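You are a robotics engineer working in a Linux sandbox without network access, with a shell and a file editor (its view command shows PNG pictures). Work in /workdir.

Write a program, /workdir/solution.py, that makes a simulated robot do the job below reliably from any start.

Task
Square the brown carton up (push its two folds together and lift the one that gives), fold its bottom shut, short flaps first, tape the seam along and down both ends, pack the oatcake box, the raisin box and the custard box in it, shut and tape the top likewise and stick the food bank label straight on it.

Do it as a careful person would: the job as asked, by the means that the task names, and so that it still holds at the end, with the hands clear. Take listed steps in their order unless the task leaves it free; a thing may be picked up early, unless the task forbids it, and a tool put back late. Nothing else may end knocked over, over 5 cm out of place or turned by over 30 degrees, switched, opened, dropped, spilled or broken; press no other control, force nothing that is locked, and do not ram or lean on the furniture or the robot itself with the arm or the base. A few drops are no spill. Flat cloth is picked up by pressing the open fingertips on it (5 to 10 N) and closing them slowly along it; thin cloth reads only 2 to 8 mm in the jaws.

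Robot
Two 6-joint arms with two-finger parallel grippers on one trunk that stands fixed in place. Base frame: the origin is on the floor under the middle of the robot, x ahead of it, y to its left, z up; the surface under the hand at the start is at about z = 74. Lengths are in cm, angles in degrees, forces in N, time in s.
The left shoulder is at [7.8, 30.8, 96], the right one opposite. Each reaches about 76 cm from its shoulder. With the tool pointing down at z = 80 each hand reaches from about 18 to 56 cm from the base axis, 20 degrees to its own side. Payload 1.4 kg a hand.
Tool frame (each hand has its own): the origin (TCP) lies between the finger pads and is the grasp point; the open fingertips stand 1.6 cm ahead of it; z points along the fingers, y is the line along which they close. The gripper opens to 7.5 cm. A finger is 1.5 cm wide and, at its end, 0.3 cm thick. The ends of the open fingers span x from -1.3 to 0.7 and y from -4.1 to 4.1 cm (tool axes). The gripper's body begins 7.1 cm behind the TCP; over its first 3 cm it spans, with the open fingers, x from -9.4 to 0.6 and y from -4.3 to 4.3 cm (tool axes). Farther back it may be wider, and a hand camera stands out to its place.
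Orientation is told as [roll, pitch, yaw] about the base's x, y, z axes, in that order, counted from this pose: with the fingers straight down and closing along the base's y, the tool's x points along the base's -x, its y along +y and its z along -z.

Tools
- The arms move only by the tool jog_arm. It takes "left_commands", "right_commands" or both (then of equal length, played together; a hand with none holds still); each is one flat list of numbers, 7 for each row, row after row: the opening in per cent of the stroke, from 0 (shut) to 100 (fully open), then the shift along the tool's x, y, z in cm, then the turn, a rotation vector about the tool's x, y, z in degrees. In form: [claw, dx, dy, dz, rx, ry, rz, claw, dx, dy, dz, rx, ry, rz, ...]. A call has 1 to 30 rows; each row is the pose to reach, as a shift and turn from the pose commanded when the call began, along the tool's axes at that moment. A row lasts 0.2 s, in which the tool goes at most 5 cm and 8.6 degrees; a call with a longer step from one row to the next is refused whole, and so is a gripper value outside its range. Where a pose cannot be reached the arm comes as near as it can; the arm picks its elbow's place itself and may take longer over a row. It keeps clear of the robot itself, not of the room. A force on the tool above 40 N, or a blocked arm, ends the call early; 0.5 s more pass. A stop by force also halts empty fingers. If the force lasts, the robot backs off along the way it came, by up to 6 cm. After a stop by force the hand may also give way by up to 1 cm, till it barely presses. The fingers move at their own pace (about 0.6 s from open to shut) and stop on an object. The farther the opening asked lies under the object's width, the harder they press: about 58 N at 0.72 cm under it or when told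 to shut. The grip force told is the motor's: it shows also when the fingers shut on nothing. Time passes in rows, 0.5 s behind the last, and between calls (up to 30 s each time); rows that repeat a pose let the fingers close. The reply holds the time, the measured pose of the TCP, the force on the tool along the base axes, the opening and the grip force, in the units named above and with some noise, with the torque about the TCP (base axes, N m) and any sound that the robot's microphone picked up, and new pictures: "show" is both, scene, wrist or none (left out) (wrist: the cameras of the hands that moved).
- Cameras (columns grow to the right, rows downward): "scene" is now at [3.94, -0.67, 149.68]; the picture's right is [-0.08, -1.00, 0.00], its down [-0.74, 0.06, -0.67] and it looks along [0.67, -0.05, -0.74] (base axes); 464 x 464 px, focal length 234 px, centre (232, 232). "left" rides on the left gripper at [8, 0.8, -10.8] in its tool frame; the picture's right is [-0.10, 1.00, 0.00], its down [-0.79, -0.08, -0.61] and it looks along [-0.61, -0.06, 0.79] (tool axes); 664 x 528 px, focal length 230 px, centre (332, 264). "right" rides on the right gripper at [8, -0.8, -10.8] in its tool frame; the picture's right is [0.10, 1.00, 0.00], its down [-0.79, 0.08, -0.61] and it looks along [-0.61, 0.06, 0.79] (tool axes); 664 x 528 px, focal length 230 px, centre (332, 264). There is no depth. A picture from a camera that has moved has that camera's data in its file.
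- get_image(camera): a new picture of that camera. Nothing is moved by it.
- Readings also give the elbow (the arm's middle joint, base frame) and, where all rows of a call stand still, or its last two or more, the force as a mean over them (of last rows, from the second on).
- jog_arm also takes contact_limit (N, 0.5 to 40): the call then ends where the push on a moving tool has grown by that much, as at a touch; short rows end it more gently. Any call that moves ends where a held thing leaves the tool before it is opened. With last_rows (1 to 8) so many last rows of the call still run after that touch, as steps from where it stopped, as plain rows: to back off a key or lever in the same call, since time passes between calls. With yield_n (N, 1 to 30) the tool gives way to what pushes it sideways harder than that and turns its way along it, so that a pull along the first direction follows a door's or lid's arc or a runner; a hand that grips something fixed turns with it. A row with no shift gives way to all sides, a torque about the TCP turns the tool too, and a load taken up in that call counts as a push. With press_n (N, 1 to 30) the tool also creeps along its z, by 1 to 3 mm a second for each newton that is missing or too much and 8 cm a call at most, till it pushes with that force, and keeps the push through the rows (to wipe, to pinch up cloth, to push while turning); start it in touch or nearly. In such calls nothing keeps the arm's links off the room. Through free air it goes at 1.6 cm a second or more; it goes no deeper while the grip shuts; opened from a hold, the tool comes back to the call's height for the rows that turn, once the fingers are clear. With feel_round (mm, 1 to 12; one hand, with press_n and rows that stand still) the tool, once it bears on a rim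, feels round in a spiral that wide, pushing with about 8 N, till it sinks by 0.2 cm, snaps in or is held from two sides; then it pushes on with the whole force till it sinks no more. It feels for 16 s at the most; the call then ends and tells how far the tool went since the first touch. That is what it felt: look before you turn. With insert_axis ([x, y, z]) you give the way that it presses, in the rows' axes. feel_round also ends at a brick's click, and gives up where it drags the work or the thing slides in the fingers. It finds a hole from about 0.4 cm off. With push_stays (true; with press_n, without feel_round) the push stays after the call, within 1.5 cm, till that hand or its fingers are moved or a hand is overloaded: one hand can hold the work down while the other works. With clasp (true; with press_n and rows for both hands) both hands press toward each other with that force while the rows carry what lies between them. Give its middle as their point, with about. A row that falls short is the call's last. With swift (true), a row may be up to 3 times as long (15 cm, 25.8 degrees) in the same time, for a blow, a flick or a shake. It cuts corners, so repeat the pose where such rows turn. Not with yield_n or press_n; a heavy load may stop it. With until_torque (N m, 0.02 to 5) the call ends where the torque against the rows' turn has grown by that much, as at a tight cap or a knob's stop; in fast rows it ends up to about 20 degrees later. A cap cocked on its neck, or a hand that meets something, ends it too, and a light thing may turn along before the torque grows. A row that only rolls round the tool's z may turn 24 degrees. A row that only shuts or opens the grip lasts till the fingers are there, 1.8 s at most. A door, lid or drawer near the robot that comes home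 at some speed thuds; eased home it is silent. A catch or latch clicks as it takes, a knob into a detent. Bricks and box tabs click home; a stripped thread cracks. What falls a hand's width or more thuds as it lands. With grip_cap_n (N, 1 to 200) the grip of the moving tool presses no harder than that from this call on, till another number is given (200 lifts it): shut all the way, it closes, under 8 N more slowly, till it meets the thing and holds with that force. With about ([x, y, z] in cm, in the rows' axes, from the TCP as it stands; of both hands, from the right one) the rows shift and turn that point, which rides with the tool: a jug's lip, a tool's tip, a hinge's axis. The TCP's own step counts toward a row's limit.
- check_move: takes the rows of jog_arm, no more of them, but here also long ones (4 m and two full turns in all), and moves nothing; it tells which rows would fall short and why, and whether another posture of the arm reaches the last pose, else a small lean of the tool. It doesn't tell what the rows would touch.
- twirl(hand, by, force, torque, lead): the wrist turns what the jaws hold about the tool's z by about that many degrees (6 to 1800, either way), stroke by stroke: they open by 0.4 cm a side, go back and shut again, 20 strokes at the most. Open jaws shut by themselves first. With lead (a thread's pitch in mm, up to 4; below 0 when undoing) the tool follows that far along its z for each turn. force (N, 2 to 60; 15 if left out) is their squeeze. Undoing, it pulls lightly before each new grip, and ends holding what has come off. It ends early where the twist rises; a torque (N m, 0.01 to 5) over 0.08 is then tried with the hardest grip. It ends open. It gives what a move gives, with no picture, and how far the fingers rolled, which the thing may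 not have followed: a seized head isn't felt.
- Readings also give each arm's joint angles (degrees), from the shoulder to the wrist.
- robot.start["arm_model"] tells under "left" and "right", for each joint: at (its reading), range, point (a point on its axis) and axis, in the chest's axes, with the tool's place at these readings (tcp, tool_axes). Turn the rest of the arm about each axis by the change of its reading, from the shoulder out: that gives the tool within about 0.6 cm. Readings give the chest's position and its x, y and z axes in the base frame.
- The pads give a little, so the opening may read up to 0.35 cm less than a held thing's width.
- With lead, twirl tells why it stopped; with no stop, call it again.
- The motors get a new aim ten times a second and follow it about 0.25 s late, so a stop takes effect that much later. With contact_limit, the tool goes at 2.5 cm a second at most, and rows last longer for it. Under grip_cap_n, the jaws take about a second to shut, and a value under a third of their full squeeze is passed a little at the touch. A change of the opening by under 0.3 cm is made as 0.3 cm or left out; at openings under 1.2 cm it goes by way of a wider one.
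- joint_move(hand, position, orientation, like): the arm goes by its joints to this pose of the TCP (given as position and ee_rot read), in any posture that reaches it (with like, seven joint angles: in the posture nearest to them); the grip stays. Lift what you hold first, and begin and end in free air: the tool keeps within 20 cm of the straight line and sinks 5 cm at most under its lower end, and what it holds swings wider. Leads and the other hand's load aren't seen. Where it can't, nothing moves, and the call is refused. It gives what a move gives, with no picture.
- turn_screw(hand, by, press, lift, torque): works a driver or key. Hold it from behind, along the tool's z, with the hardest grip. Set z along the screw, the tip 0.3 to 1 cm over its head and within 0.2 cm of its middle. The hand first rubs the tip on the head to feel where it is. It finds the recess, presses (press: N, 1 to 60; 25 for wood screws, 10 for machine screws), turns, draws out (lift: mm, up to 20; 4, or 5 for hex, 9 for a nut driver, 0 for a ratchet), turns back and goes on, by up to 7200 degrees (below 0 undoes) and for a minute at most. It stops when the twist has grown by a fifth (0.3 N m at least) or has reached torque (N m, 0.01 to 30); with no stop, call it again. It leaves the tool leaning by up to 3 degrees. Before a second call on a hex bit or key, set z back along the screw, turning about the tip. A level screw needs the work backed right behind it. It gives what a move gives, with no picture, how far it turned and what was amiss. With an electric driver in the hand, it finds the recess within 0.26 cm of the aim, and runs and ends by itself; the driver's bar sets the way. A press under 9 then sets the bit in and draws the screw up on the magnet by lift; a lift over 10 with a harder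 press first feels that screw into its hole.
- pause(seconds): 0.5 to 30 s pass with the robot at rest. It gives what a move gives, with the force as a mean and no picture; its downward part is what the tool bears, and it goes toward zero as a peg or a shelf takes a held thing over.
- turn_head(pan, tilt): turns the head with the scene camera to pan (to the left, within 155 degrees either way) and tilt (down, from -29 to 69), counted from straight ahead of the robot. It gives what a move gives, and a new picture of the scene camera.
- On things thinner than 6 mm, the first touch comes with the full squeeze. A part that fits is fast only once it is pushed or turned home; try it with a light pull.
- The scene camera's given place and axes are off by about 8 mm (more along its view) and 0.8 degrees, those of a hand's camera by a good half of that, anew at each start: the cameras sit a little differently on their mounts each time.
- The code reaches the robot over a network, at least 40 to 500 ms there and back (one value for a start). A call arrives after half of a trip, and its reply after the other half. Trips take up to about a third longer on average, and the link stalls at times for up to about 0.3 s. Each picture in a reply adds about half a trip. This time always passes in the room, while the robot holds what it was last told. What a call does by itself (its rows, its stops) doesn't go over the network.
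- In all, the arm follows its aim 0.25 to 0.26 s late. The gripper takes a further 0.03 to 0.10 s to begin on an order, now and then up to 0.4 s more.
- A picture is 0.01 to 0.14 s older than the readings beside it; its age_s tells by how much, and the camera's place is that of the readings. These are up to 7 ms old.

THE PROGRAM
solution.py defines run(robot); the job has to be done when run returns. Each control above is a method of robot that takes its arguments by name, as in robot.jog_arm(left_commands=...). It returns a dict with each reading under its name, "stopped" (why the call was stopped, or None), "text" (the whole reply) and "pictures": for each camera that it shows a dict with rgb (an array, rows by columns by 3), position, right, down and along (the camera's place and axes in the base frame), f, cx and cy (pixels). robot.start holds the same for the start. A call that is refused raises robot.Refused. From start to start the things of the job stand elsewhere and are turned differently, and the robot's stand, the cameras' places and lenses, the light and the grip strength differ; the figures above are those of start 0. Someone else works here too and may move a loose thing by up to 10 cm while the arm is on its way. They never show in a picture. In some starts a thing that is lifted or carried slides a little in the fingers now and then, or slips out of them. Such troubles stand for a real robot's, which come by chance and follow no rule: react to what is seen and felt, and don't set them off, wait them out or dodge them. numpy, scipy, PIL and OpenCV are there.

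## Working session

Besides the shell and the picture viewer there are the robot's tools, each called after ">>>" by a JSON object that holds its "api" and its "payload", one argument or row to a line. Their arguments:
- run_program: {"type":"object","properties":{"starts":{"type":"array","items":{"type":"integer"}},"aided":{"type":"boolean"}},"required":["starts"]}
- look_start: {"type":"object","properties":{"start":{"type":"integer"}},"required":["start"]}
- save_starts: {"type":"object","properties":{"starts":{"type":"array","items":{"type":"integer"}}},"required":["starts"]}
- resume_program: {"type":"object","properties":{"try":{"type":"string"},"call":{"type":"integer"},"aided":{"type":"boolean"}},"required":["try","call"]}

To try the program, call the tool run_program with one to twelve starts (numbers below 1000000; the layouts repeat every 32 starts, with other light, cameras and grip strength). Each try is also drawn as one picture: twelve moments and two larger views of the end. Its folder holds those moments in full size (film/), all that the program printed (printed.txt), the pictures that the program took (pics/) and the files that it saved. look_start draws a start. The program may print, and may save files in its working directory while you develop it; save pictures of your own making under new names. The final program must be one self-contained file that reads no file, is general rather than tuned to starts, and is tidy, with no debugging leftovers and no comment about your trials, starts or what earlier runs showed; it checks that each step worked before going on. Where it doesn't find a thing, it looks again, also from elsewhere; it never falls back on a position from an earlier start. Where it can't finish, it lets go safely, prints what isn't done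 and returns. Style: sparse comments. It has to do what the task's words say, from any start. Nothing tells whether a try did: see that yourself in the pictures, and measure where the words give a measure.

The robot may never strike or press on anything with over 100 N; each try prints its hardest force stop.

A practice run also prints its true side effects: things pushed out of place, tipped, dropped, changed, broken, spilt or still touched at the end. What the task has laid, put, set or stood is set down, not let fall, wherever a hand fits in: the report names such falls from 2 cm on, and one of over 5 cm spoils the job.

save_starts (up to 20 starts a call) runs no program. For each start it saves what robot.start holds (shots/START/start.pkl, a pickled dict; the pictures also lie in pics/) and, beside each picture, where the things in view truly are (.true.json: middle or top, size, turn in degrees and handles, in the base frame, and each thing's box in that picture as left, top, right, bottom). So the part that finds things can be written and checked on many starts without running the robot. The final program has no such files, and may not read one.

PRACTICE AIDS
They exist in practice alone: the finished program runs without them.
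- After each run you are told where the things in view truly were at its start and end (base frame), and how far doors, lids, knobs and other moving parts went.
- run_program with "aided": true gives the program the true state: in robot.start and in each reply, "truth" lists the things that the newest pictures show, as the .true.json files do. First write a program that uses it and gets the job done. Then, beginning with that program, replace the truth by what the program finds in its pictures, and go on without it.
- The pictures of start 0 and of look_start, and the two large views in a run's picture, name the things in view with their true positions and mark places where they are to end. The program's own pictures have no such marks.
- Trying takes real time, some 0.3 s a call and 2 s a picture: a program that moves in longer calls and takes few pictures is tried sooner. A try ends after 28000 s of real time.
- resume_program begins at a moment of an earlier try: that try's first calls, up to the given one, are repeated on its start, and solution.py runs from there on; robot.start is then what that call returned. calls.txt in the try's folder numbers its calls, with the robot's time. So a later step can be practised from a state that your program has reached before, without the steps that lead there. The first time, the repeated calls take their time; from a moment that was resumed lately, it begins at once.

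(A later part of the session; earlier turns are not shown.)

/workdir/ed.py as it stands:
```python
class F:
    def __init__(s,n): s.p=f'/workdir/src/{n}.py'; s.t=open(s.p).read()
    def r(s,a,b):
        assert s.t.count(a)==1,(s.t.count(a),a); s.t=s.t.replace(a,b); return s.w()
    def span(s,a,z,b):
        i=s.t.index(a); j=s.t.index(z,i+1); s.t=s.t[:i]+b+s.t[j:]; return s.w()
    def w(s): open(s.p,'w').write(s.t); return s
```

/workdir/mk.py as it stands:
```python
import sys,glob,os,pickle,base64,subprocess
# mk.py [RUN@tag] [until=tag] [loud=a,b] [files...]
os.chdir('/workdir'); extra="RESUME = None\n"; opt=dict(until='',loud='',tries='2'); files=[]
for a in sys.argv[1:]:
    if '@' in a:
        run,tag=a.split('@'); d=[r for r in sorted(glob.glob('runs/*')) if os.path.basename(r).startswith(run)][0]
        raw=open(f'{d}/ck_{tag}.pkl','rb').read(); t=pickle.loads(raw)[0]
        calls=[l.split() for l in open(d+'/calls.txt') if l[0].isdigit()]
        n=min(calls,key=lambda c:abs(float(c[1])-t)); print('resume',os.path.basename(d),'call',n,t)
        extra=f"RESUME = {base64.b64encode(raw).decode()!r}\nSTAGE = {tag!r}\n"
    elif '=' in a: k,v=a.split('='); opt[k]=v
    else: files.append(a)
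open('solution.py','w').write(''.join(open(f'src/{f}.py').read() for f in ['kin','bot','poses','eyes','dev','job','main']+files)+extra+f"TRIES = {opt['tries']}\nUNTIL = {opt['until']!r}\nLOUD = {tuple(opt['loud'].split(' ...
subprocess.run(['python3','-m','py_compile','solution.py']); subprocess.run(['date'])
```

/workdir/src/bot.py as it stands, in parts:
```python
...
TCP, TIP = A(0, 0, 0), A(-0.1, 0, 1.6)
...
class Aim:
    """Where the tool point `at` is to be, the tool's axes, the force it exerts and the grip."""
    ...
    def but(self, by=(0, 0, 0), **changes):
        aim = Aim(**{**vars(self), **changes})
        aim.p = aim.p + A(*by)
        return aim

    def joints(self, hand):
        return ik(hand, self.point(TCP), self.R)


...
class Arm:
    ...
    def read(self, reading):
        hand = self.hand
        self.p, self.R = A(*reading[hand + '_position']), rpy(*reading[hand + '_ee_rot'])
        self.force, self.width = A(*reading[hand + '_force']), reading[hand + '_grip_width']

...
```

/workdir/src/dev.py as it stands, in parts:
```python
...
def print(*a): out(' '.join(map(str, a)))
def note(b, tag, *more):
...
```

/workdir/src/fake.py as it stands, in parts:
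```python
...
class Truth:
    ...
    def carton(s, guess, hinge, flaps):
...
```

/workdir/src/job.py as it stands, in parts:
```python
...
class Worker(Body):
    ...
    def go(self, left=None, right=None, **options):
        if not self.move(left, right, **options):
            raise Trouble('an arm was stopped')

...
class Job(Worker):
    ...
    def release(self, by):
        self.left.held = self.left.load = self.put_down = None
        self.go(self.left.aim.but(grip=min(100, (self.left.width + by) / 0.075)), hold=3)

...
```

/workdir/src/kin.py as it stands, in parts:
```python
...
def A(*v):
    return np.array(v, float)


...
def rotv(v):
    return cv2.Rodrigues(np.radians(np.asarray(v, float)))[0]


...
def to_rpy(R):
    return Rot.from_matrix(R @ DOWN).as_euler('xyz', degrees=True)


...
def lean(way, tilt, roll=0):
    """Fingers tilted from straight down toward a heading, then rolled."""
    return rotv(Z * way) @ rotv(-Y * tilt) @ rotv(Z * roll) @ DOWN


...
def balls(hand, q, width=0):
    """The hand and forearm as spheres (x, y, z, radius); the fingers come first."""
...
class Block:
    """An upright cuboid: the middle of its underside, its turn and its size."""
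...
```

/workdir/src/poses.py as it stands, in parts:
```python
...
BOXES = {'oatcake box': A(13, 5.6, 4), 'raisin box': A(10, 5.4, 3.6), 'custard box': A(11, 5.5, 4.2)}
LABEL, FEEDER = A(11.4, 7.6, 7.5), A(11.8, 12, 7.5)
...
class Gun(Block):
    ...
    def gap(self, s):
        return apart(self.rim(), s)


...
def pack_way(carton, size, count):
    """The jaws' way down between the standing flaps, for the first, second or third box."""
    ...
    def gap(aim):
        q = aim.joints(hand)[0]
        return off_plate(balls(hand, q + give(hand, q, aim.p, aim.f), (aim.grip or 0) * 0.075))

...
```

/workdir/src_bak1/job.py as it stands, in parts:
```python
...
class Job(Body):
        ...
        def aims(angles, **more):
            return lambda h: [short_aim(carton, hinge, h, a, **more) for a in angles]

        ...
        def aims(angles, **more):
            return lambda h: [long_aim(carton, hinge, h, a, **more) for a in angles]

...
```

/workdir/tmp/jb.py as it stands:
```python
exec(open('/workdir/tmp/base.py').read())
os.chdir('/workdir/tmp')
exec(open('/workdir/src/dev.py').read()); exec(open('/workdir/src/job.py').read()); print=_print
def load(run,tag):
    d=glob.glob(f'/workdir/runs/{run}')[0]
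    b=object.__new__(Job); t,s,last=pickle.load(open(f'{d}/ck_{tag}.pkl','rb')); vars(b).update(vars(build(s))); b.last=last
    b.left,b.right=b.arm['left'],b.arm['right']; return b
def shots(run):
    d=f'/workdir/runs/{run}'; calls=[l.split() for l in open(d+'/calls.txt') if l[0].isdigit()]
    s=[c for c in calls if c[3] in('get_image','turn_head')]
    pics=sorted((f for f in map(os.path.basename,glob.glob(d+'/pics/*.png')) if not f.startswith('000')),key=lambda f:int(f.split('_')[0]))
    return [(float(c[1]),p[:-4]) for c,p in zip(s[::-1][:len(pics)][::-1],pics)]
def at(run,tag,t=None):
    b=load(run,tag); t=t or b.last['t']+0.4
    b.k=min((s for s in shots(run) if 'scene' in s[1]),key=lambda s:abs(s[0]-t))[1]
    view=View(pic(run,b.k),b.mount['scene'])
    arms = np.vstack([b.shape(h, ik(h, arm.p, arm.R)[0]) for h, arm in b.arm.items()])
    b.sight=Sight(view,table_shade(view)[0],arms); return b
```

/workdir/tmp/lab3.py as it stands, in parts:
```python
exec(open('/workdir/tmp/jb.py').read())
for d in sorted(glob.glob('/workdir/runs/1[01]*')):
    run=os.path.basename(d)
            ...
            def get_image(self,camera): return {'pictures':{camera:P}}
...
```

View /workdir/runs/126_start20/film.png

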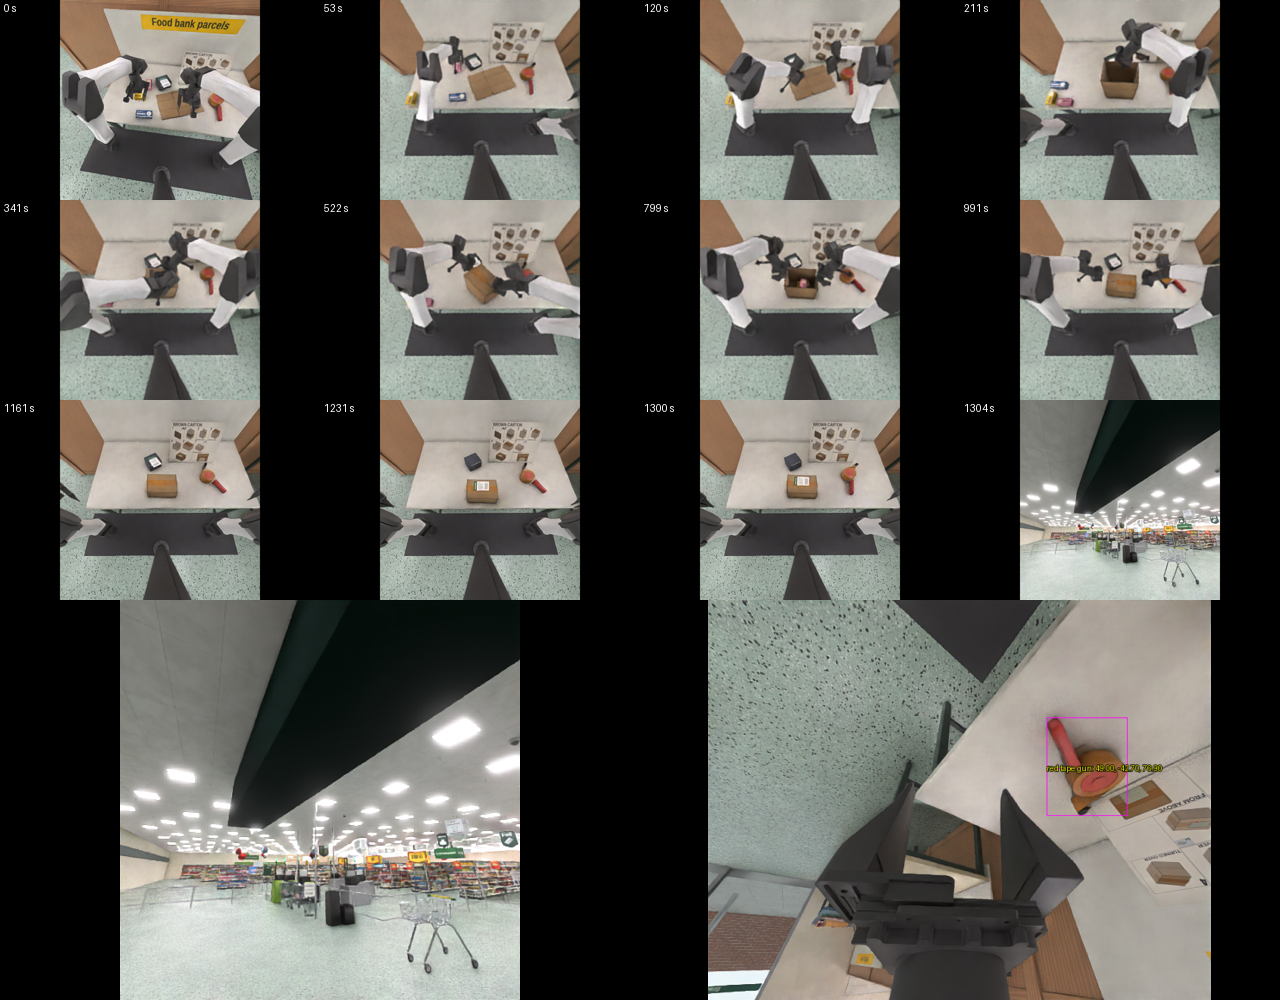

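```bash
cd /workdir && sed -n '/== upright/,/== pack3/p' runs/119_start30/full.txt | grep -v "survey" | cut -c1-150 | head -50
```

```text
== upright 682.0
[carton t682] [41. -1.1] 2.30 h18.1 a2 fit0.99 
[unmoved t686] oat[36.7, 41.7, 76.0] y-89 t0 [0. -0.4] 0.60 Le[0. -0.1 -0. ] rbf=94
[box t692] oat[36.8, 41.7, 76.0] y-89 t0 5.57 Le[-0.  0.1 -0.1] rbf=94
[unmoved t701] carton [0.3 0.1] 0.40 0.98 Le[0.2 0. -0. ] lbf=93 lw=89 rbf=94
[pack t704] oat[40.8, -0.8, 87.1] y94 t12 Le[-0.1 0.3 0.2] lbf=93 lw=89 rbf=94
[pack t706] oat[40.9, -0.8, 81.2] y94 t11 Le[0. 0.2 0.1] lbf=93 lw=89 rbf=94
[pack t707] oat[38.9, -3.5, 81.0] y93 t11 Le[0.1 0.1 0. ] lbf=93 lw=89 rbf=94
[pack t708] oat[38.1, -3.4, 78.0] y92 t10 Le[-0.1 0.4 -0.9] lbf=92 lw=89 rbf=94
[pack t709] oat[38.0, -4.6, 77.3] y93 t4 Le[0.1 0.4 -0.7] lbf=92 lw=89 rbf=94
[pack t710] oat[38.0, -4.6, 76.9] y93 t4 Le[-0.1 0.4 0.2] lw=88 rbf=94
[pack t716] oat[37.6, -4.5, 76.7] y94 t3 Le[0.1 0. -0.3] lw=89 rbf=93
== pack1 716.0
[carton t721] [39.9 -1.2] 1.50 h18.1 a2 fit0.99 
[unmoved t726] carton [-0.1 -0.1] -0.40 0.99 Le[-0.  0.2 -0.1] Re[0.1 -0. -0.1] lw=89 rbf=93
[carton t738] [43.4 -0.5] 1.90 h18.1 a2 fit0.99 
[unmoved t744] carton [0.2 -0.1] -0.40 1.00 Le[-0.3 -0.1 0.1] Re[0.2 0.1 0.4] lw=89 rbf=92
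[carton t757] [39.1 -0.7] 0.70 h18.1 a1 fit0.99 
[unmoved t762] carton [0. 0.1] 0.00 0.99 Le[0.1 0.1 -0.1] Re[-0.  0.1 0.1] lw=88 rbf=92
[carton t774] [43.1 -0. ] 0.00 h18.1 a0 fit0.99 
[unmoved t779] rai[46.2, 43.5, 75.8] y-91 t0 [0.3 -0.3] -2.00 Le[-0.1 -0.1 0.1] rbf=92
[box t785] rai[46.2, 43.5, 75.8] y-91 t0 5.38 Le[0.1 -0.  0.2] rbf=92
[unmoved t793] carton [0.4 0.2] 2.90 0.98 Le[-0.  0.  0.1] lw=89 rbf=92
[pack t796] rai[42.9, 1.3, 87.3] y92 t11 Le[-0.2 0.3 0.1] lw=89 rbf=92
[pack t797] rai[43.0, 1.4, 81.5] y92 t10 Le[-0.  0.2 0.1] lw=89 rbf=92
[pack t799] rai[46.3, -1.4, 81.5] y93 t15 Le[0. 0. 0.] lw=89 rbf=92
[pack t800] rai[46.2, -1.3, 79.1] y92 t15 Le[-0.2 0.3 -0.3] lw=89 rbf=92
[pack t801] rai[47.6, -1.3, 79.0] y92 t17 Le[0.4 1.2 1. ] lw=88 rbf=92
[pack t802] rai[47.8, -1.4, 78.9] y90 t17 Le[0.5 1.3 2.1] lw=88 rbf=92
[pack t808] rai[48.0, -1.5, 76.5] y89 t0 Le[0.  0. -0.4] lw=88
== pack2 808.0
[carton t813] [43.5 -0.2] -0.40 h18.1 a-0 fit0.99 
[unmoved t819] carton [0.2 -0.1] -0.40 1.00 Le[0.3 -0.1 0.4] Re[0.2 0. 0.5] lw=88
[carton t831] [39.1 -0.1] 2.20 h18.1 a2 fit0.99 
[unmoved t836] carton [0. 0.] -1.10 0.99 Le[0.1 0.1 -0.2] Re[-0. -0. -0.] lw=88
[carton t849] [43.  0.5] -0.40 h18.1 a-0 fit0.99 
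[unmoved t856] cus[68.5, 13.4, 76.1] y50 t0 [-0.9 -0.4] -8.50 Le[0.3 0. 0.5] lw=88
pack: a finger came down on the custard box
[carton t868] [41.9 0.6] 2.30 h18.1 a2 fit0.99 
[unmoved t874] cus[68.5, 13.4, 76.1] y50 t0 [-0.5 -0.2] -5.50 Le[0.1 -0.3 0.5] lw=88
pack: a finger came down on the custard box
[carton t885] [41.9 0.7] 3.00 h18.1 a3 fit0.99 
[unmoved t891] cus[68.5, 13.4, 76.1] y50 t0 [-0.4 -0.1] -5.00 Le[0.2 -0.2 0.7] lw=88
[box t899] cus[68.4, 13.6, 76.1] y50 t0 6.41 Le[-0.  0.4 0.2] lw=88
pack: missed the custard box
[carton t906] [41.7 0.6] 3.40 h18.1 a3 fit0.99 
[unmoved t914] cus[67.8, 21.6, 76.1] y46 t0 [-0.4 7.3] -7.00 Le[0.2 -0.  0.5] lw=88
pack: the custard box has moved
TROUBLE pack3 the custard box has moved 916.1
END pack3 916.1
```

```bash
cd /workdir && cat > tmp/pk.py <<'EOF'
exec(open('/workdir/tmp/jb.py').read())
for x in (36,39,41,42,43):
    c=Block((x,-0.5,74),0,LABEL)
    print(x,[(to_rpy(a.R).round().tolist(),round(a.joints('left')[1])) for k in range(3) for a in pack_way(c,list(BOXES.values())[k],k)[-1:]])
for d in sorted(glob.glob('/workdir/runs/1[01]*')):
    L=open(d+'/full.txt').read().split('\n') if os.path.exists(d+'/full.txt') else []
    o=''
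    for i,l in enumerate(L):
        if l.startswith('[carton'): c=l.split('] ',1)[1].split(' h')[0]
        if l.startswith('== pack'):
            P=[x for x in L[i-4:i] if x.startswith('[pack')]
            o+=f" | {c} {re.search(r'(t[0-9]+ Le.*?\])',P[-2])[1]} d{float(re.search(r', ([0-9.]+)\] y',P[-2])[1])-float(re.search(r', ([0-9.]+)\] y',P[-1])[1]):.1f}" if len(P)>1 and ' y' in P[-1] and ' y' in P[-2] else ' | ?'
    if o: print(os.path.basename(d).replace('_start','/'),o)
EOF
python3 tmp/pk.py
```

```text
36 [([-8.0, -10.0, -89.0], 23), ([13.0, -10.0, -92.0], 28), ([0.0, 0.0, 0.0], 21)]
39 [([-8.0, -10.0, -89.0], 17), ([13.0, -10.0, -92.0], 22), ([0.0, 0.0, 0.0], 15)]
41 [([-8.0, -10.0, -89.0], 13), ([13.0, -10.0, -92.0], 18), ([0.0, 0.0, 0.0], 10)]
42 [([-8.0, -10.0, -89.0], 11), ([13.0, -10.0, -92.0], 16), ([0.0, 0.0, 0.0], 8)]
43 [([-8.0, -10.0, -89.0], 9), ([13.0, -10.0, -92.0], 14), ([0.0, 0.0, 0.0], 6)]
101/13  | [39.6 -1.1] 1.50 t9 Le[-0.2 0.3 -0. ] d0.4 | [39.2 -1. ] 0.00 t13 Le[-0.  0.1 0.2] d0.9 | [39.7 -1. ] 0.70 t6 Le[0.1 -0.2 0.8] d0.2
101/22  | [39.9 -1. ] 0.00 t5 Le[0.1 0.1 0.3] d0.4 | [38.9 -1.2] -1.90 t18 Le[0.8 1.1 2.3] d2.9 | [39.5 -1.5] -2.30 t0 Le[-0.2 -0.1 0.6] d0.0
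101/5  | [39.7 -0.5] -0.10 t9 Le[-0.2 1.3 0.3] d0.5 | [39.4 -0.5] 0.00 t11 Le[-0.5 1.5 1.1] d0.4 | [39.7 -0.3] 0.00 t0 Le[-0.3 0.3 0.8] d-0.1
108/21  | [42. -1.8] 2.60 t8 Le[0. 0.2 0. ] d0.5 | [41.1 -1.7] 5.20 t12 Le[0.2 0.3 0.5] d0.8 | [41.7 -1.8] 6.40 t2 Le[0. -0.2 0.4] d0.0
108/25  | [39.5 -1.7] 0.00 t7 Le[0. 0.1 0.2] d0.3 | [39.3 -1.8] -1.10 t13 Le[-0.1 0.1 0.5] d1.1
108/8  | [39.7 -0.8] 1.10 t7 Le[0.1 -0.  0.4] d0.8 | [39.3 -0.7] 1.10 t14 Le[-0.1 0.  0.2] d0.7 | [39.7 -0.7] 1.10 t1 Le[-0.2 -0.2 0.3] d0.2
119/1  | [40.5 -1. ] 1.10 t9 Le[-0.1 0.3 0.4] d0.6 | [40. -1.1] 1.40 t13 Le[-0.  0.2 0.5] d0.6 | [40.5 -1. ] 1.50 t3 Le[-0.2 -0.1 0.5] d0.1
119/17  | [39. -1.4] 3.40 t9 Le[-0.1 0.2 0.4] d0.6 | [38.6 -1.5] 4.10 t13 Le[-0.  0.2 0.5] d0.6 | [39.3 -1.5] 3.80 t2 Le[0. -0.3 0.5] d0.1
119/2  | [38.3 -1.1] 0.30 t7 Le[0.1 0. 0.2] d0.4 | [37.9 -1.5] -2.60 t13 Le[0.1 0. 0.4] d1.1 | [38.6 -1.8] -3.70 t2 Le[0. -0.2 0.6] d0.1
119/20  | [38.4 -0.6] -3.40 t9 Le[-0.  0.1 0.1] d0.5 | [38.2 -0.7] -3.70 t14 Le[0. -0.  0.5] d1.2 | [39.5 -0.8] -6.00 t1 Le[0.1 -0.3 0.4] d0.1
119/25  | [38.1 -1.4] -0.40 t8 Le[-0.1 0.2 0.3] d0.5 | [38. -1.5] -1.10 t11 Le[0. 0.1 0.5] d1.0 | [39.1 -1.5] -3.00 t4 Le[-0.1 -0.1 0.5] d0.2
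119/26  | [41.4 -1.3] 0.70 t10 Le[-0.1 0.1 0.3] d0.5 | [40.7 -1.3] 0.00 t12 Le[0.1 0.1 0.6] d0.6 | [41.2 -1.3] 1.50 t4 Le[-0.1 -0.1 0.9] d0.0
119/30  | [41. -1.1] 2.30 t4 Le[-0.1 0.4 0.2] d0.2 | [43.1 -0. ] 0.00 t17 Le[0.5 1.3 2.1] d2.4
119/9  | [37.8 -1.1] -4.10 t8 Le[-0.3 0.3 0.2] d0.4 | [41. -1.3] 1.90 t14 Le[0. 0. 0.5] d0.8 | [41.5 -1.3] 0.00 t1 Le[-0.1 -0.2 0.4] d0.2
```

```bash
cd /workdir && cat > tmp/pk.py <<'EOF'
exec(open('/workdir/tmp/jb.py').read())
for cx in (38,42):
  c=Block((cx,-1,74),0,LABEL)
  W={n:Block(c.at(x,y),0,s) for n,x,y,s in (('far',7.7,0,(0.4,22.8,17.9)),('near',-7.7,0,(0.4,22.8,17.9)),('left',0,11.2,(15.8,0.4,17.5)),('right',0,-11.2,(15.8,0.4,17.5)))}
  for x,tilt,h in ((-3,8,4.7),(-3.8,11,4.7),(-3.8,13,4.7),(3.6,-13,4.3),(4,-13,4.3)):
    a=Aim(c.at(x,-2.3,h),rotv(Y*tilt)@lean(-90,10),TCP); q,m=a.joints('left'); s=balls('left',q,6.5)
    print(cx,x,tilt,round(m),{n:(round(b.gap(s),1),int(np.argmin([b.gap(s[i:i+1]) for i in range(len(s))])),round(b.gap(s[21:]),1)) for n,b in W.items()})
EOF
python3 tmp/pk.py | sed 's/np.float64//g'
```

```text
38 -3 8 18 {'far': ((1.7), 26, (1.7)), 'near': ((-0.7), 10, (3.2)), 'left': ((1.0), 25, (1.0)), 'right': ((0.6), 18, (1.2))}
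38 -3.8 11 17 {'far': ((1.3), 26, (1.3)), 'near': ((-1.2), 10, (3.0)), 'left': ((1.0), 25, (1.0)), 'right': ((0.6), 18, (0.8))}
38 -3.8 13 16 {'far': ((0.7), 26, (0.7)), 'near': ((-1.0), 10, (3.4)), 'left': ((1.0), 25, (1.0)), 'right': ((0.6), 26, (0.6))}
38 3.6 -13 23 {'far': ((-0.8), 4, (2.2)), 'near': ((4.0), 11, (4.7)), 'left': ((1.0), 25, (1.0)), 'right': ((0.6), 18, (2.0))}
38 4 -13 22 {'far': ((-1.2), 4, (2.0)), 'near': ((4.4), 11, (5.0)), 'left': ((1.0), 25, (1.0)), 'right': ((0.6), 20, (2.1))}
42 -3 8 10 {'far': ((1.4), 26, (1.4)), 'near': ((-0.7), 10, (3.2)), 'left': ((1.0), 25, (1.0)), 'right': ((0.6), 18, (1.2))}
42 -3.8 11 9 {'far': ((1.1), 26, (1.1)), 'near': ((-1.2), 10, (3.0)), 'left': ((1.0), 25, (1.0)), 'right': ((0.6), 18, (0.9))}
42 -3.8 13 7 {'far': ((0.4), 26, (0.4)), 'near': ((-1.0), 10, (3.4)), 'left': ((1.0), 25, (1.0)), 'right': ((0.6), 18, (0.7))}
42 3.6 -13 15 {'far': ((-0.8), 4, (2.1)), 'near': ((4.0), 11, (4.7)), 'left': ((1.0), 25, (1.0)), 'right': ((0.6), 18, (2.2))}
42 4 -13 14 {'far': ((-1.2), 4, (1.8)), 'near': ((4.4), 11, (5.0)), 'left': ((1.0), 25, (1.0)), 'right': ((0.6), 18, (2.2))}
```

```bash
cd /workdir && python3 - <<'EOF'
from ed import F
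F('poses').r("((-3, 8), (3.6, -13))[count]","((-3.3, 11), (3.6, -13))[count]")
F('poses').r("(0.9, -1.2, 7.2, 2)","(1, -1.2, 7.2, 2)")
F('job').r("""        self.release(1)
""","""        short = self.left.p[2] - aims[-1].p[2]
        if len(self.packed) == 1 and short > 1.2:  # a finger stands on the first box: edge that one aside
            self.go([aims[-1].but(carton.W @ A(x, 0, short + z)) for x, z in ((0, 0), (-1.8, 0), (-1.8, 0.8), (0, 0.8))] + aims[-1:], step=0.8)
            note(self, 'pack', name, 'aside')
        self.release(1)
""")
F('main').r("    robot.get_image(camera='scene'); robot.turn_head(pan=150, tilt=-20)","    robot.get_image(camera='scene'); robot.turn_head(pan=150, tilt=-20)")
EOF
python3 tmp/lays.py 2>/dev/null | head -40; python3 mk.py tries=4 loud=done
```

```text
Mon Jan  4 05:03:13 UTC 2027
```

>>> {"api": "run_program", "payload": {
  "starts": [4,29,30,3,6,7,10,11,14,15,16,18],
  "aided": true
}}

```text
start 4: the program ran to its end; ended at 1466 s after 822 calls; force stops 0; side effects: none; picture: runs/127_start4/film.png
truly, at the start (base frame, cm): brown carton middle [41.4, -18.0, 74.2], turned -84.0 degrees; oatcake box middle [39.7, 10.4, 76.0], turned -120.0 degrees; brown carton inside top [36.9, -18.4, 81.8], turned -84.0 degrees; raisin box middle [51.1, 4.8, 75.8], turned 99.0 degrees; custard box middle [63.1, 7.4, 76.1], turned -34.0 degrees; food bank label middle [70.2, -11.2, 81.5], turned -64.0 degrees; brown carton front bottom flap middle [32.5, -18.9, 74.2], turned to 0.0 degrees (shut 90.0, open 0.0); brown carton left wall middle [41.0, -14.5, 74.8], turned to 2.0 degrees (shut 90.0, open 0.0); brown carton left bottom flap middle [32.6, -15.3, 74.8], turned to 0.0 degrees (shut 90.0,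 open 0.0); brown carton back wall middle [42.8, -32.9, 75.1], turned to 178.0 degrees (shut 90.0, open 0.0); brown carton back bottom flap middle [34.0, -33.8, 75.1], turned to 0.0 degrees (shut 90.0, open 0.0); brown carton front top flap middle [50.2, -17.1, 74.2], turned to 0.0 degrees (shut 90.0, open 0.0); brown carton left top flap middle [49.5, -13.7, 74.8], turned to 0.0 degrees (shut 90.0, open 0.0); brown carton back top flap middle [51.6, -32.1, 75.1], turned to 0.0 degrees (shut 90.0, open 0.0); label feeder middle [72.5, -10.1, 77.7], turned -64.0 degrees
truly, at the end (base frame, cm): brown carton middle [47.1, -0.8, 79.2], turned -92.0 degrees; food bank label middle [41.8, -0.6, 84.6], turned 0.0 degrees
truly, parts that move: brown carton front bottom flap turns from 90 (shut) to 0 (open) degrees: 0 at the start, -2.4 to 90.5 on the way, 90 at the end; brown carton left wall turns from 90 (shut) to 0 (open) degrees: 2 at the start, 2 to 135 on the way, 87.5 at the end; brown carton left bottom flap turns from 90 (shut) to 0 (open) degrees: 0 at the start, 0 to 165 on the way, 89.7 at the end; brown carton back wall turns from 90 (shut) to 0 (open) degrees: 178 at the start, 45 to 178 on the way, 92.5 at the end; brown carton back bottom flap turns from 90 (shut) to 0 (open) degrees: 0 at the start, -4.2 to 90.5 on the way, 90 at the end; brown carton front top flap turns from 90 (shut) to 0 (open) degrees: 0 at the start, -1.5 to 90.4 on the way, 90.3 at the end; brown carton left top flap turns from 90 (shut) to 0 (open) degrees: 0 at the start, 0 to 99.2 on the way, 90 at the end; brown carton back top flap turns from 90 (shut) to 0 (open) degrees: 0 at the start, -4.3 to 89.8 on the way, 89.6 at the end
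square_up: found no hold on the lower layer
[done t1248] foo[41.9, -0.8, 84.6] y0 t0 -1.50 [2.6 0.3 10.8] -0.02 
stow_gun: the tape gun is not back in its place
stow_gun: the tape gun is not back in its place
stow_gun: the tape gun is not back in its place
stow_gun: the tape gun is not back in its place
TROUBLE stow the tape gun is not back in its place 1462.7
END stow 1462.7

start 29: the program ran to its end; ended at 1615 s after 822 calls; force stops 0; side effects: none; picture: runs/127_start29/film.png
truly, at the start (base frame, cm): brown carton middle [44.9, -2.4, 74.2], turned -99.0 degrees; oatcake box middle [30.9, 18.7, 76.0], turned 97.0 degrees; brown carton inside top [40.5, -1.6, 81.8], turned -99.0 degrees; raisin box middle [41.6, 17.9, 75.8], turned -70.0 degrees; custard box middle [52.7, 25.6, 76.1], turned 123.0 degrees; food bank label middle [66.4, 20.6, 81.5], turned -111.0 degrees; brown carton back bottom flap middle [33.7, -15.7, 75.1], turned to 0.0 degrees (shut 90.0, open 0.0); brown carton front bottom flap middle [36.2, -0.9, 74.2], turned to 0.0 degrees (shut 90.0, open 0.0); brown carton left bottom flap middle [37.1, 2.5, 74.8], turned to 0.0 degrees (shut 90.0, open 0.0); brown carton back wall middle [42.5, -17.2, 75.1], turned to 178.0 degrees (shut 90.0, open 0.0); brown carton left wall middle [45.5, 1.1, 74.8], turned to 2.0 degrees (shut 90.0, open 0.0); brown carton back top flap middle [51.2, -18.6, 75.1], turned to 0.0 degrees (shut 90.0, open 0.0); brown carton front top flap middle [53.7, -3.8, 74.2], turned to 0.0 degrees (shut 90.0, open 0.0); brown carton left top flap middle [53.9, -0.3, 74.8], turned to 0.0 degrees (shut 90.0, open 0.0); label feeder middle [68.8, 19.7, 77.7], turned -111.0 degrees; red tape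 gun middle [45.9, -41.5, 76.9], turned 28.0 degrees
truly, at the end (base frame, cm): food bank label middle [39.9, -0.6, 84.5], turned -177.0 degrees; red tape gun middle [46.3, -41.1, 76.9], turned 30.0 degrees; brown carton right wall middle [38.5, -12.6, 79.2], turned to 88.0 degrees (shut 90.0, open 0.0)
truly, parts that move: brown carton back bottom flap turns from 90 (shut) to 0 (open) degrees: 0 at the start, -10.6 to 90.7 on the way, 90 at the end; brown carton front bottom flap turns from 90 (shut) to 0 (open) degrees: 0 at the start, -4.3 to 90.5 on the way, 90 at the end; brown carton left bottom flap turns from 90 (shut) to 0 (open) degrees: 0 at the start, 0 to 157.6 on the way, 89.7 at the end; brown carton back wall turns from 90 (shut) to 0 (open) degrees: 178 at the start, 45 to 178 on the way, 92 at the end; brown carton left wall turns from 90 (shut) to 0 (open) degrees: 2 at the start, 2 to 135 on the way, 88 at the end; brown carton back top flap turns from 90 (shut) to 0 (open) degrees: 0 at the start, -9.3 to 90.3 on the way, 90 at the end; brown carton front top flap turns from 90 (shut) to 0 (open) degrees: 0 at the start, -1.2 to 90.3 on the way, 90.2 at the end; brown carton left top flap turns from 90 (shut) to 0 (open) degrees: 0 at the start, 0 to 96.9 on the way, 89.9 at the end
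[done t1560] foo[39.9, -0.6, 84.5] y-177 t0 2.64 [2.  0.9 10.8] 2.88 rtf=95
END stow 1609.6

start 30: the program ran to its end; ended at 101 s after 59 calls; force stops 0; side effects: none; picture: runs/127_start30/film.png
truly, at the start (base frame, cm): brown carton middle [52.0, -12.5, 74.2], turned -90.0 degrees; oatcake box middle [40.5, 19.0, 76.0], turned -124.0 degrees; brown carton inside top [47.5, -12.5, 81.8], turned -90.0 degrees; raisin box middle [53.2, 8.1, 75.8], turned -132.0 degrees; custard box middle [68.5, 13.4, 76.1], turned 50.0 degrees; food bank label middle [74.0, 0.0, 81.5], turned -90.0 degrees; brown carton left bottom flap middle [43.5, -9.0, 74.8], turned to 0.0 degrees (shut 90.0, open 0.0); brown carton front bottom flap middle [43.1, -12.5, 74.2], turned to 0.0 degrees (shut 90.0, open 0.0); brown carton back bottom flap middle [43.1, -27.5, 75.1], turned to 0.0 degrees (shut 90.0, open 0.0); brown carton left wall middle [52.0, -9.0, 74.8], turned to 2.0 degrees (shut 90.0, open 0.0); brown carton back wall middle [52.0, -27.5, 75.1], turned to 178.0 degrees (shut 90.0, open 0.0); brown carton left top flap middle [60.5, -9.0, 74.8], turned to 0.0 degrees (shut 90.0, open 0.0); brown carton front top flap middle [60.9, -12.5, 74.2], turned to 0.0 degrees (shut 90.0, open 0.0); brown carton back top flap middle [60.9, -27.5, 75.1], turned to 0.0 degrees (shut 90.0, open 0.0)
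truly, at the end (base frame, cm): raisin box middle [53.2, 8.1, 75.8], turned -132.0 degrees; custard box middle [68.6, 13.4, 76.1], turned 50.0 degrees; food bank label middle [74.0, 0.0, 81.5], turned -90.0 degrees; label feeder middle [76.6, 0.0, 77.7], turned -90.0 degrees; brown carton left top flap middle [60.5, -9.0, 74.8], turned to 0.0 degrees (shut 90.0, open 0.0); brown carton front top flap middle [60.9, -12.5, 74.2], turned to 0.0 degrees (shut 90.0, open 0.0); brown carton front bottom flap middle [43.1, -12.5, 74.2], turned to 0.0 degrees (shut 90.0, open 0.0); brown carton right bottom flap middle [43.5, -31.0, 74.4], turned to -0.0 degrees (shut 90.0, open 0.0); brown carton back bottom flap middle [43.1, -27.5, 75.1], turned to 0.0 degrees (shut 90.0, open 0.0); brown carton back top flap middle [60.9, -27.5, 75.1], turned to 0.0 degrees (shut 90.0, open 0.0); brown carton back wall middle [52.0, -27.5, 75.1], turned to 178.0 degrees (shut 90.0, open 0.0)
truly, parts that move: brown carton left bottom flap turns from 90 (shut) to 0 (open) degrees: 0 at the start, 0 to 0 on the way, 0 at the end; brown carton front bottom flap turns from 90 (shut) to 0 (open) degrees: 0 at the start, 0 to 0 on the way, 0 at the end; brown carton back bottom flap turns from 90 (shut) to 0 (open) degrees: 0 at the start, 0 to 0 on the way, 0 at the end; brown carton left wall turns from 90 (shut) to 0 (open) degrees: 2 at the start, 2 to 2 on the way, 2 at the end; brown carton back wall turns from 90 (shut) to 0 (open) degrees: 178 at the start, 178 to 178 on the way, 178 at the end; brown carton left top flap turns from 90 (shut) to 0 (open) degrees: 0 at the start, 0 to 0 on the way, 0 at the end; brown carton front top flap turns from 90 (shut) to 0 (open) degrees: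 0 at the start, 0 to 0 on the way, 0 at the end; brown carton back top flap turns from 90 (shut) to 0 (open) degrees: 0 at the start, 0 to 0 on the way, 0 at the end
clear_table: a finger came down on the custard box
clear_table: a finger came down on the custard box
clear_table: a finger came down on the custard box
clear_table: a finger came down on the custard box
TROUBLE clear a finger came down on the custard box 97.9
END clear 97.9

start 3: the program ran to its end; ended at 410 s after 188 calls; force stops 0; side effects: none; picture: runs/127_start3/film.png
truly, at the start (base frame, cm): brown carton middle [47.0, -7.5, 74.2], turned -90.0 degrees; oatcake box middle [34.4, 17.0, 76.0], turned 64.0 degrees; brown carton inside top [42.5, -7.5, 81.8], turned -90.0 degrees; raisin box middle [47.7, 17.2, 75.8], turned 84.0 degrees; custard box middle [58.7, 15.9, 76.1], turned -134.0 degrees; food bank label middle [69.0, 5.0, 81.5], turned -90.0 degrees; brown carton front bottom flap middle [38.1, -7.5, 74.2], turned to 0.0 degrees (shut 90.0, open 0.0); brown carton back bottom flap middle [38.1, -22.5, 75.1], turned to 0.0 degrees (shut 90.0, open 0.0); brown carton left bottom flap middle [38.5, -4.0, 74.8], turned to 0.0 degrees (shut 90.0, open 0.0); brown carton back wall middle [47.0, -22.5, 75.1], turned to 178.0 degrees (shut 90.0, open 0.0); brown carton left wall middle [47.0, -4.0, 74.8], turned to 2.0 degrees (shut 90.0, open 0.0); brown carton front top flap middle [55.9, -7.5, 74.2], turned to 0.0 degrees (shut 90.0, open 0.0); brown carton left top flap middle [55.5, -4.0, 74.8], turned to 0.0 degrees (shut 90.0, open 0.0); brown carton back top flap middle [55.9, -22.5, 75.1], turned to 0.0 degrees (shut 90.0, open 0.0); red tape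 gun middle [53.4, -44.6, 76.9], turned 10.0 degrees
truly, at the end (base frame, cm): brown carton middle [33.9, -2.0, 86.6], turned -58.0 degrees; oatcake box middle [32.2, 47.4, 76.0], turned 92.0 degrees; raisin box middle [41.4, 49.2, 75.8], turned 91.0 degrees; custard box middle [31.9, 32.3, 76.1], turned -87.0 degrees; food bank label middle [69.0, 5.0, 81.5], turned -90.0 degrees; brown carton left bottom flap middle [35.7, 8.4, 95.1], turned to 1.4 degrees (shut 90.0, open 0.0); brown carton right bottom flap middle [47.3, -10.5, 95.1], turned to 0.9 degrees (shut 90.0, open 0.0); brown carton left wall middle [35.7, 8.5, 86.6], turned to 64.8 degrees (shut 90.0, open 0.0); brown carton right wall middle [47.4, -10.6, 86.6], turned to 64.8 degrees (shut 90.0, open 0.0); brown carton front bottom flap middle [33.9, -2.0, 95.5], turned to -0.0 degrees (shut 90.0, open 0.0); brown carton back bottom flap middle [49.1, -0.1, 95.5], turned to 1.4 degrees (shut 90.0, open 0.0); brown carton left top flap middle [35.7, 8.5, 78.2], turned to -0.0 degrees (shut 90.0, open 0.0); brown carton right top flap middle [47.3, -10.6, 78.2], turned to -0.0 degrees (shut 90.0, open 0.0); brown carton back wall middle [49.1, -0.1, 86.6], turned to 115.2 degrees (shut 90.0, open 0.0); brown carton front top flap middle [34.0, -2.0, 77.8], turned to 1.1 degrees (shut 90.0, open 0.0); brown carton back top flap middle [49.1, -0.1, 77.8], turned to 0.0 degrees (shut 90.0, open 0.0)
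truly, parts that move: brown carton front bottom flap turns from 90 (shut) to 0 (open) degrees: 0 at the start, -1.7 to 0.5 on the way, -0 at the end; brown carton back bottom flap turns from 90 (shut) to 0 (open) degrees: 0 at the start, -3.4 to 4.1 on the way, 1.4 at the end; brown carton left bottom flap turns from 90 (shut) to 0 (open) degrees: 0 at the start, 0 to 1.5 on the way, 1.4 at the end; brown carton back wall turns from 90 (shut) to 0 (open) degrees: 178 at the start, 45 to 178 on the way, 115.2 at the end; brown carton left wall turns from 90 (shut) to 0 (open) degrees: 2 at the start, 2 to 135 on the way, 64.8 at the end; brown carton front top flap turns from 90 (shut) to 0 (open) degrees: 0 at the start, 0 to 3.7 on the way, 1.1 at the end; brown carton left top flap turns from 90 (shut) to 0 (open) degrees: 0 at the start, 0 to 0 on the way, -0 at the end; brown carton back top flap turns from 90 (shut) to 0 (open) degrees: 0 at the start, 0 to 0 on the way, 0 at the end
clear_table: a finger came down on the custard box
square_up: the carton is not square
fold_short: the carton has moved
fold_short: the carton has moved
fold_short: the carton has moved
fold_short: the carton has moved
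TROUBLE short1 the carton has moved 406.2
END short1 406.2

start 6: the program ran to its end; ended at 1962 s after 1211 calls; force stops 0; side effects: none; picture: runs/127_start6/film.png
truly, at the start (base frame, cm): brown carton middle [47.0, -2.5, 74.2], turned -90.0 degrees; oatcake box middle [35.4, 25.5, 76.0], turned -80.0 degrees; brown carton inside top [42.5, -2.5, 81.8], turned -90.0 degrees; raisin box middle [46.4, 18.4, 75.8], turned 4.0 degrees; custard box middle [53.7, 29.6, 76.1], turned -5.0 degrees; food bank label middle [69.0, 10.0, 81.5], turned -90.0 degrees; brown carton back bottom flap middle [38.1, -17.5, 75.1], turned to 0.0 degrees (shut 90.0, open 0.0); brown carton front bottom flap middle [38.1, -2.5, 74.2], turned to 0.0 degrees (shut 90.0, open 0.0); brown carton left bottom flap middle [38.5, 1.0, 74.8], turned to 0.0 degrees (shut 90.0, open 0.0); brown carton back wall middle [47.0, -17.5, 75.1], turned to 178.0 degrees (shut 90.0, open 0.0); brown carton left wall middle [47.0, 1.0, 74.8], turned to 2.0 degrees (shut 90.0, open 0.0); brown carton back top flap middle [55.9, -17.5, 75.1], turned to 0.0 degrees (shut 90.0, open 0.0); brown carton front top flap middle [55.9, -2.5, 74.2], turned to 0.0 degrees (shut 90.0, open 0.0); brown carton left top flap middle [55.5, 1.0, 74.8], turned to 0.0 degrees (shut 90.0, open 0.0); label feeder middle [71.6, 10.0, 77.7], turned -90.0 degrees; red tape gun middle [53.4, -39.6, 76.9], turned 10.0 degrees
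truly, at the end (base frame, cm): brown carton middle [37.7, -6.0, 79.2], turned 83.0 degrees; oatcake box middle [41.3, -7.6, 76.7], turned -94.0 degrees; brown carton inside top [45.3, -7.0, 74.8], turned 83.0 degrees; raisin box middle [48.5, -6.5, 76.5], turned -92.0 degrees; custard box middle [46.7, -4.9, 80.7], turned -5.0 degrees; food bank label middle [69.0, 10.0, 81.5], turned -90.0 degrees; brown carton left top flap middle [44.3, -14.1, 84.6], turned to 79.8 degrees (shut 90.0, open 0.0); brown carton front top flap middle [37.8, -6.0, 88.1], turned to 1.4 degrees (shut 90.0, open 0.0); brown carton back top flap middle [52.9, -7.4, 88.1], turned to 1.2 degrees (shut 90.0, open 0.0); brown carton left wall middle [43.9, -17.8, 79.2], turned to 87.9 degrees (shut 90.0, open 0.0); brown carton right top flap middle [46.6, 2.8, 87.4], turned to 24.3 degrees (shut 90.0, open 0.0); brown carton back wall middle [53.0, -7.4, 79.2], turned to 92.1 degrees (shut 90.0, open 0.0); brown carton left bottom flap middle [44.3, -14.0, 74.5], turned to 89.7 degrees (shut 90.0, open 0.0); brown carton right wall middle [46.8, 4.4, 79.2], turned to 87.9 degrees (shut 90.0, open 0.0); brown carton back bottom flap middle [49.2, -7.0, 74.2], turned to 90.0 degrees (shut 90.0, open 0.0); brown carton right bottom flap middle [46.4, 0.6, 74.5], turned to 89.7 degrees (shut 90.0, open 0.0)
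truly, parts that move: brown carton back bottom flap turns from 90 (shut) to 0 (open) degrees: 0 at the start, -8.6 to 90.5 on the way, 90 at the end; brown carton front bottom flap turns from 90 (shut) to 0 (open) degrees: 0 at the start, -1.9 to 90.5 on the way, 90 at the end; brown carton left bottom flap turns from 90 (shut) to 0 (open) degrees: 0 at the start, 0 to 159.2 on the way, 89.7 at the end; brown carton back wall turns from 90 (shut) to 0 (open) degrees: 178 at the start, 45 to 178 on the way, 92.1 at the end; brown carton left wall turns from 90 (shut) to 0 (open) degrees: 2 at the start, 2 to 135 on the way, 87.9 at the end; brown carton back top flap turns from 90 (shut) to 0 (open) degrees: 0 at the start, -6.5 to 9.8 on the way, 1.2 at the end; brown carton front top flap turns from 90 (shut) to 0 (open) degrees: 0 at the start, -13.5 to 10.9 on the way, 1.4 at the end; brown carton left top flap turns from 90 (shut) to 0 (open) degrees: 0 at the start, 0 to 132.2 on the way, 79.8 at the end
fold_long: a flap does not follow the finger
fold_long: a flap does not follow the finger
fold_long: a flap does not follow the finger
fold_long: a long flap still stands
TROUBLE long2 a long flap still stands 1959.3
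END long2 1959.3

start 7: the program ran to its end; ended at 2539 s after 1497 calls; force stops 0; side effects: none; picture: runs/127_start7/film.png
truly, at the start (base frame, cm): brown carton middle [43.9, -6.9, 74.2], turned -69.0 degrees; oatcake box middle [40.3, 14.2, 76.0], turned -96.0 degrees; brown carton inside top [39.8, -8.5, 81.8], turned -69.0 degrees; raisin box middle [49.7, 12.5, 75.8], turned -80.0 degrees; custard box middle [57.1, 25.8, 76.1], turned -90.0 degrees; food bank label middle [71.8, 12.7, 81.5], turned -94.0 degrees; brown carton left bottom flap middle [34.7, -6.6, 74.8], turned to 0.0 degrees (shut 90.0, open 0.0); brown carton front bottom flap middle [35.6, -10.0, 74.2], turned to 0.0 degrees (shut 90.0, open 0.0); brown carton left wall middle [42.7, -3.6, 74.8], turned to 2.0 degrees (shut 90.0, open 0.0); brown carton back bottom flap middle [40.9, -24.1, 75.1], turned to 0.0 degrees (shut 90.0, open 0.0); brown carton back wall middle [49.2, -20.9, 75.1], turned to 178.0 degrees (shut 90.0, open 0.0); brown carton left top flap middle [50.6, -0.6, 74.8], turned to 0.0 degrees (shut 90.0, open 0.0); brown carton front top flap middle [52.2, -3.8, 74.2], turned to 0.0 degrees (shut 90.0, open 0.0); brown carton back top flap middle [57.5, -17.8, 75.1], turned to 0.0 degrees (shut 90.0, open 0.0)
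truly, at the end (base frame, cm): brown carton middle [41.1, -4.3, 79.2], turned 82.0 degrees; oatcake box middle [44.9, -5.6, 76.7], turned -102.0 degrees; raisin box middle [52.7, -4.6, 76.5], turned 74.0 degrees; custard box middle [50.5, -4.1, 80.7], turned -16.0 degrees; food bank label middle [71.8, 12.7, 81.5], turned -94.0 degrees; brown carton left top flap middle [47.5, -12.6, 84.6], turned to 79.9 degrees (shut 90.0, open 0.0); brown carton front top flap middle [41.1, -4.3, 88.1], turned to 1.2 degrees (shut 90.0, open 0.0); brown carton back top flap middle [56.2, -6.1, 88.1], turned to 1.3 degrees (shut 90.0, open 0.0); brown carton left wall middle [47.1, -16.3, 79.2], turned to 88.3 degrees (shut 90.0, open 0.0); brown carton right top flap middle [49.9, 2.0, 83.6], turned to 94.4 degrees (shut 90.0, open 0.0); brown carton back wall middle [56.3, -6.2, 79.2], turned to 91.7 degrees (shut 90.0, open 0.0); brown carton left bottom flap middle [47.5, -12.5, 74.5], turned to 89.7 degrees (shut 90.0, open 0.0); brown carton right wall middle [50.3, 5.8, 79.2], turned to 88.3 degrees (shut 90.0, open 0.0); brown carton back bottom flap middle [52.6, -5.6, 74.2], turned to 90.0 degrees (shut 90.0, open 0.0); brown carton right bottom flap middle [49.9, 2.0, 74.5], turned to 89.7 degrees (shut 90.0, open 0.0); red tape gun middle [59.3, -51.2, 76.9], turned 31.0 degrees
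truly, parts that move: brown carton left bottom flap turns from 90 (shut) to 0 (open) degrees: 0 at the start, 0 to 159.1 on the way, 89.7 at the end; brown carton front bottom flap turns from 90 (shut) to 0 (open) degrees: 0 at the start, -2.5 to 90.5 on the way, 90 at the end; brown carton left wall turns from 90 (shut) to 0 (open) degrees: 2 at the start, 2 to 135 on the way, 88.3 at the end; brown carton back bottom flap turns from 90 (shut) to 0 (open) degrees: 0 at the start, -9 to 90.5 on the way, 90 at the end; brown carton back wall turns from 90 (shut) to 0 (open) degrees: 178 at the start, 45 to 178 on the way, 91.7 at the end; brown carton left top flap turns from 90 (shut) to 0 (open) degrees: 0 at the start, 0 to 132.4 on the way, 79.9 at the end; brown carton front top flap turns from 90 (shut) to 0 (open) degrees: 0 at the start, -9.6 to 12.3 on the way, 1.2 at the end; brown carton back top flap turns from 90 (shut) to 0 (open) degrees: 0 at the start, -9 to 4.9 on the way, 1.3 at the end
fold_long: a flap does not follow the finger
fold_long: a long flap still stands
fold_long: a long flap still stands
fold_long: a long flap still stands
TROUBLE long2 a long flap still stands 2535.6
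END long2 2535.6

start 10: the program ran to its end; ended at 1379 s after 702 calls; force stops 0; side effects: none; picture: runs/127_start10/film.png
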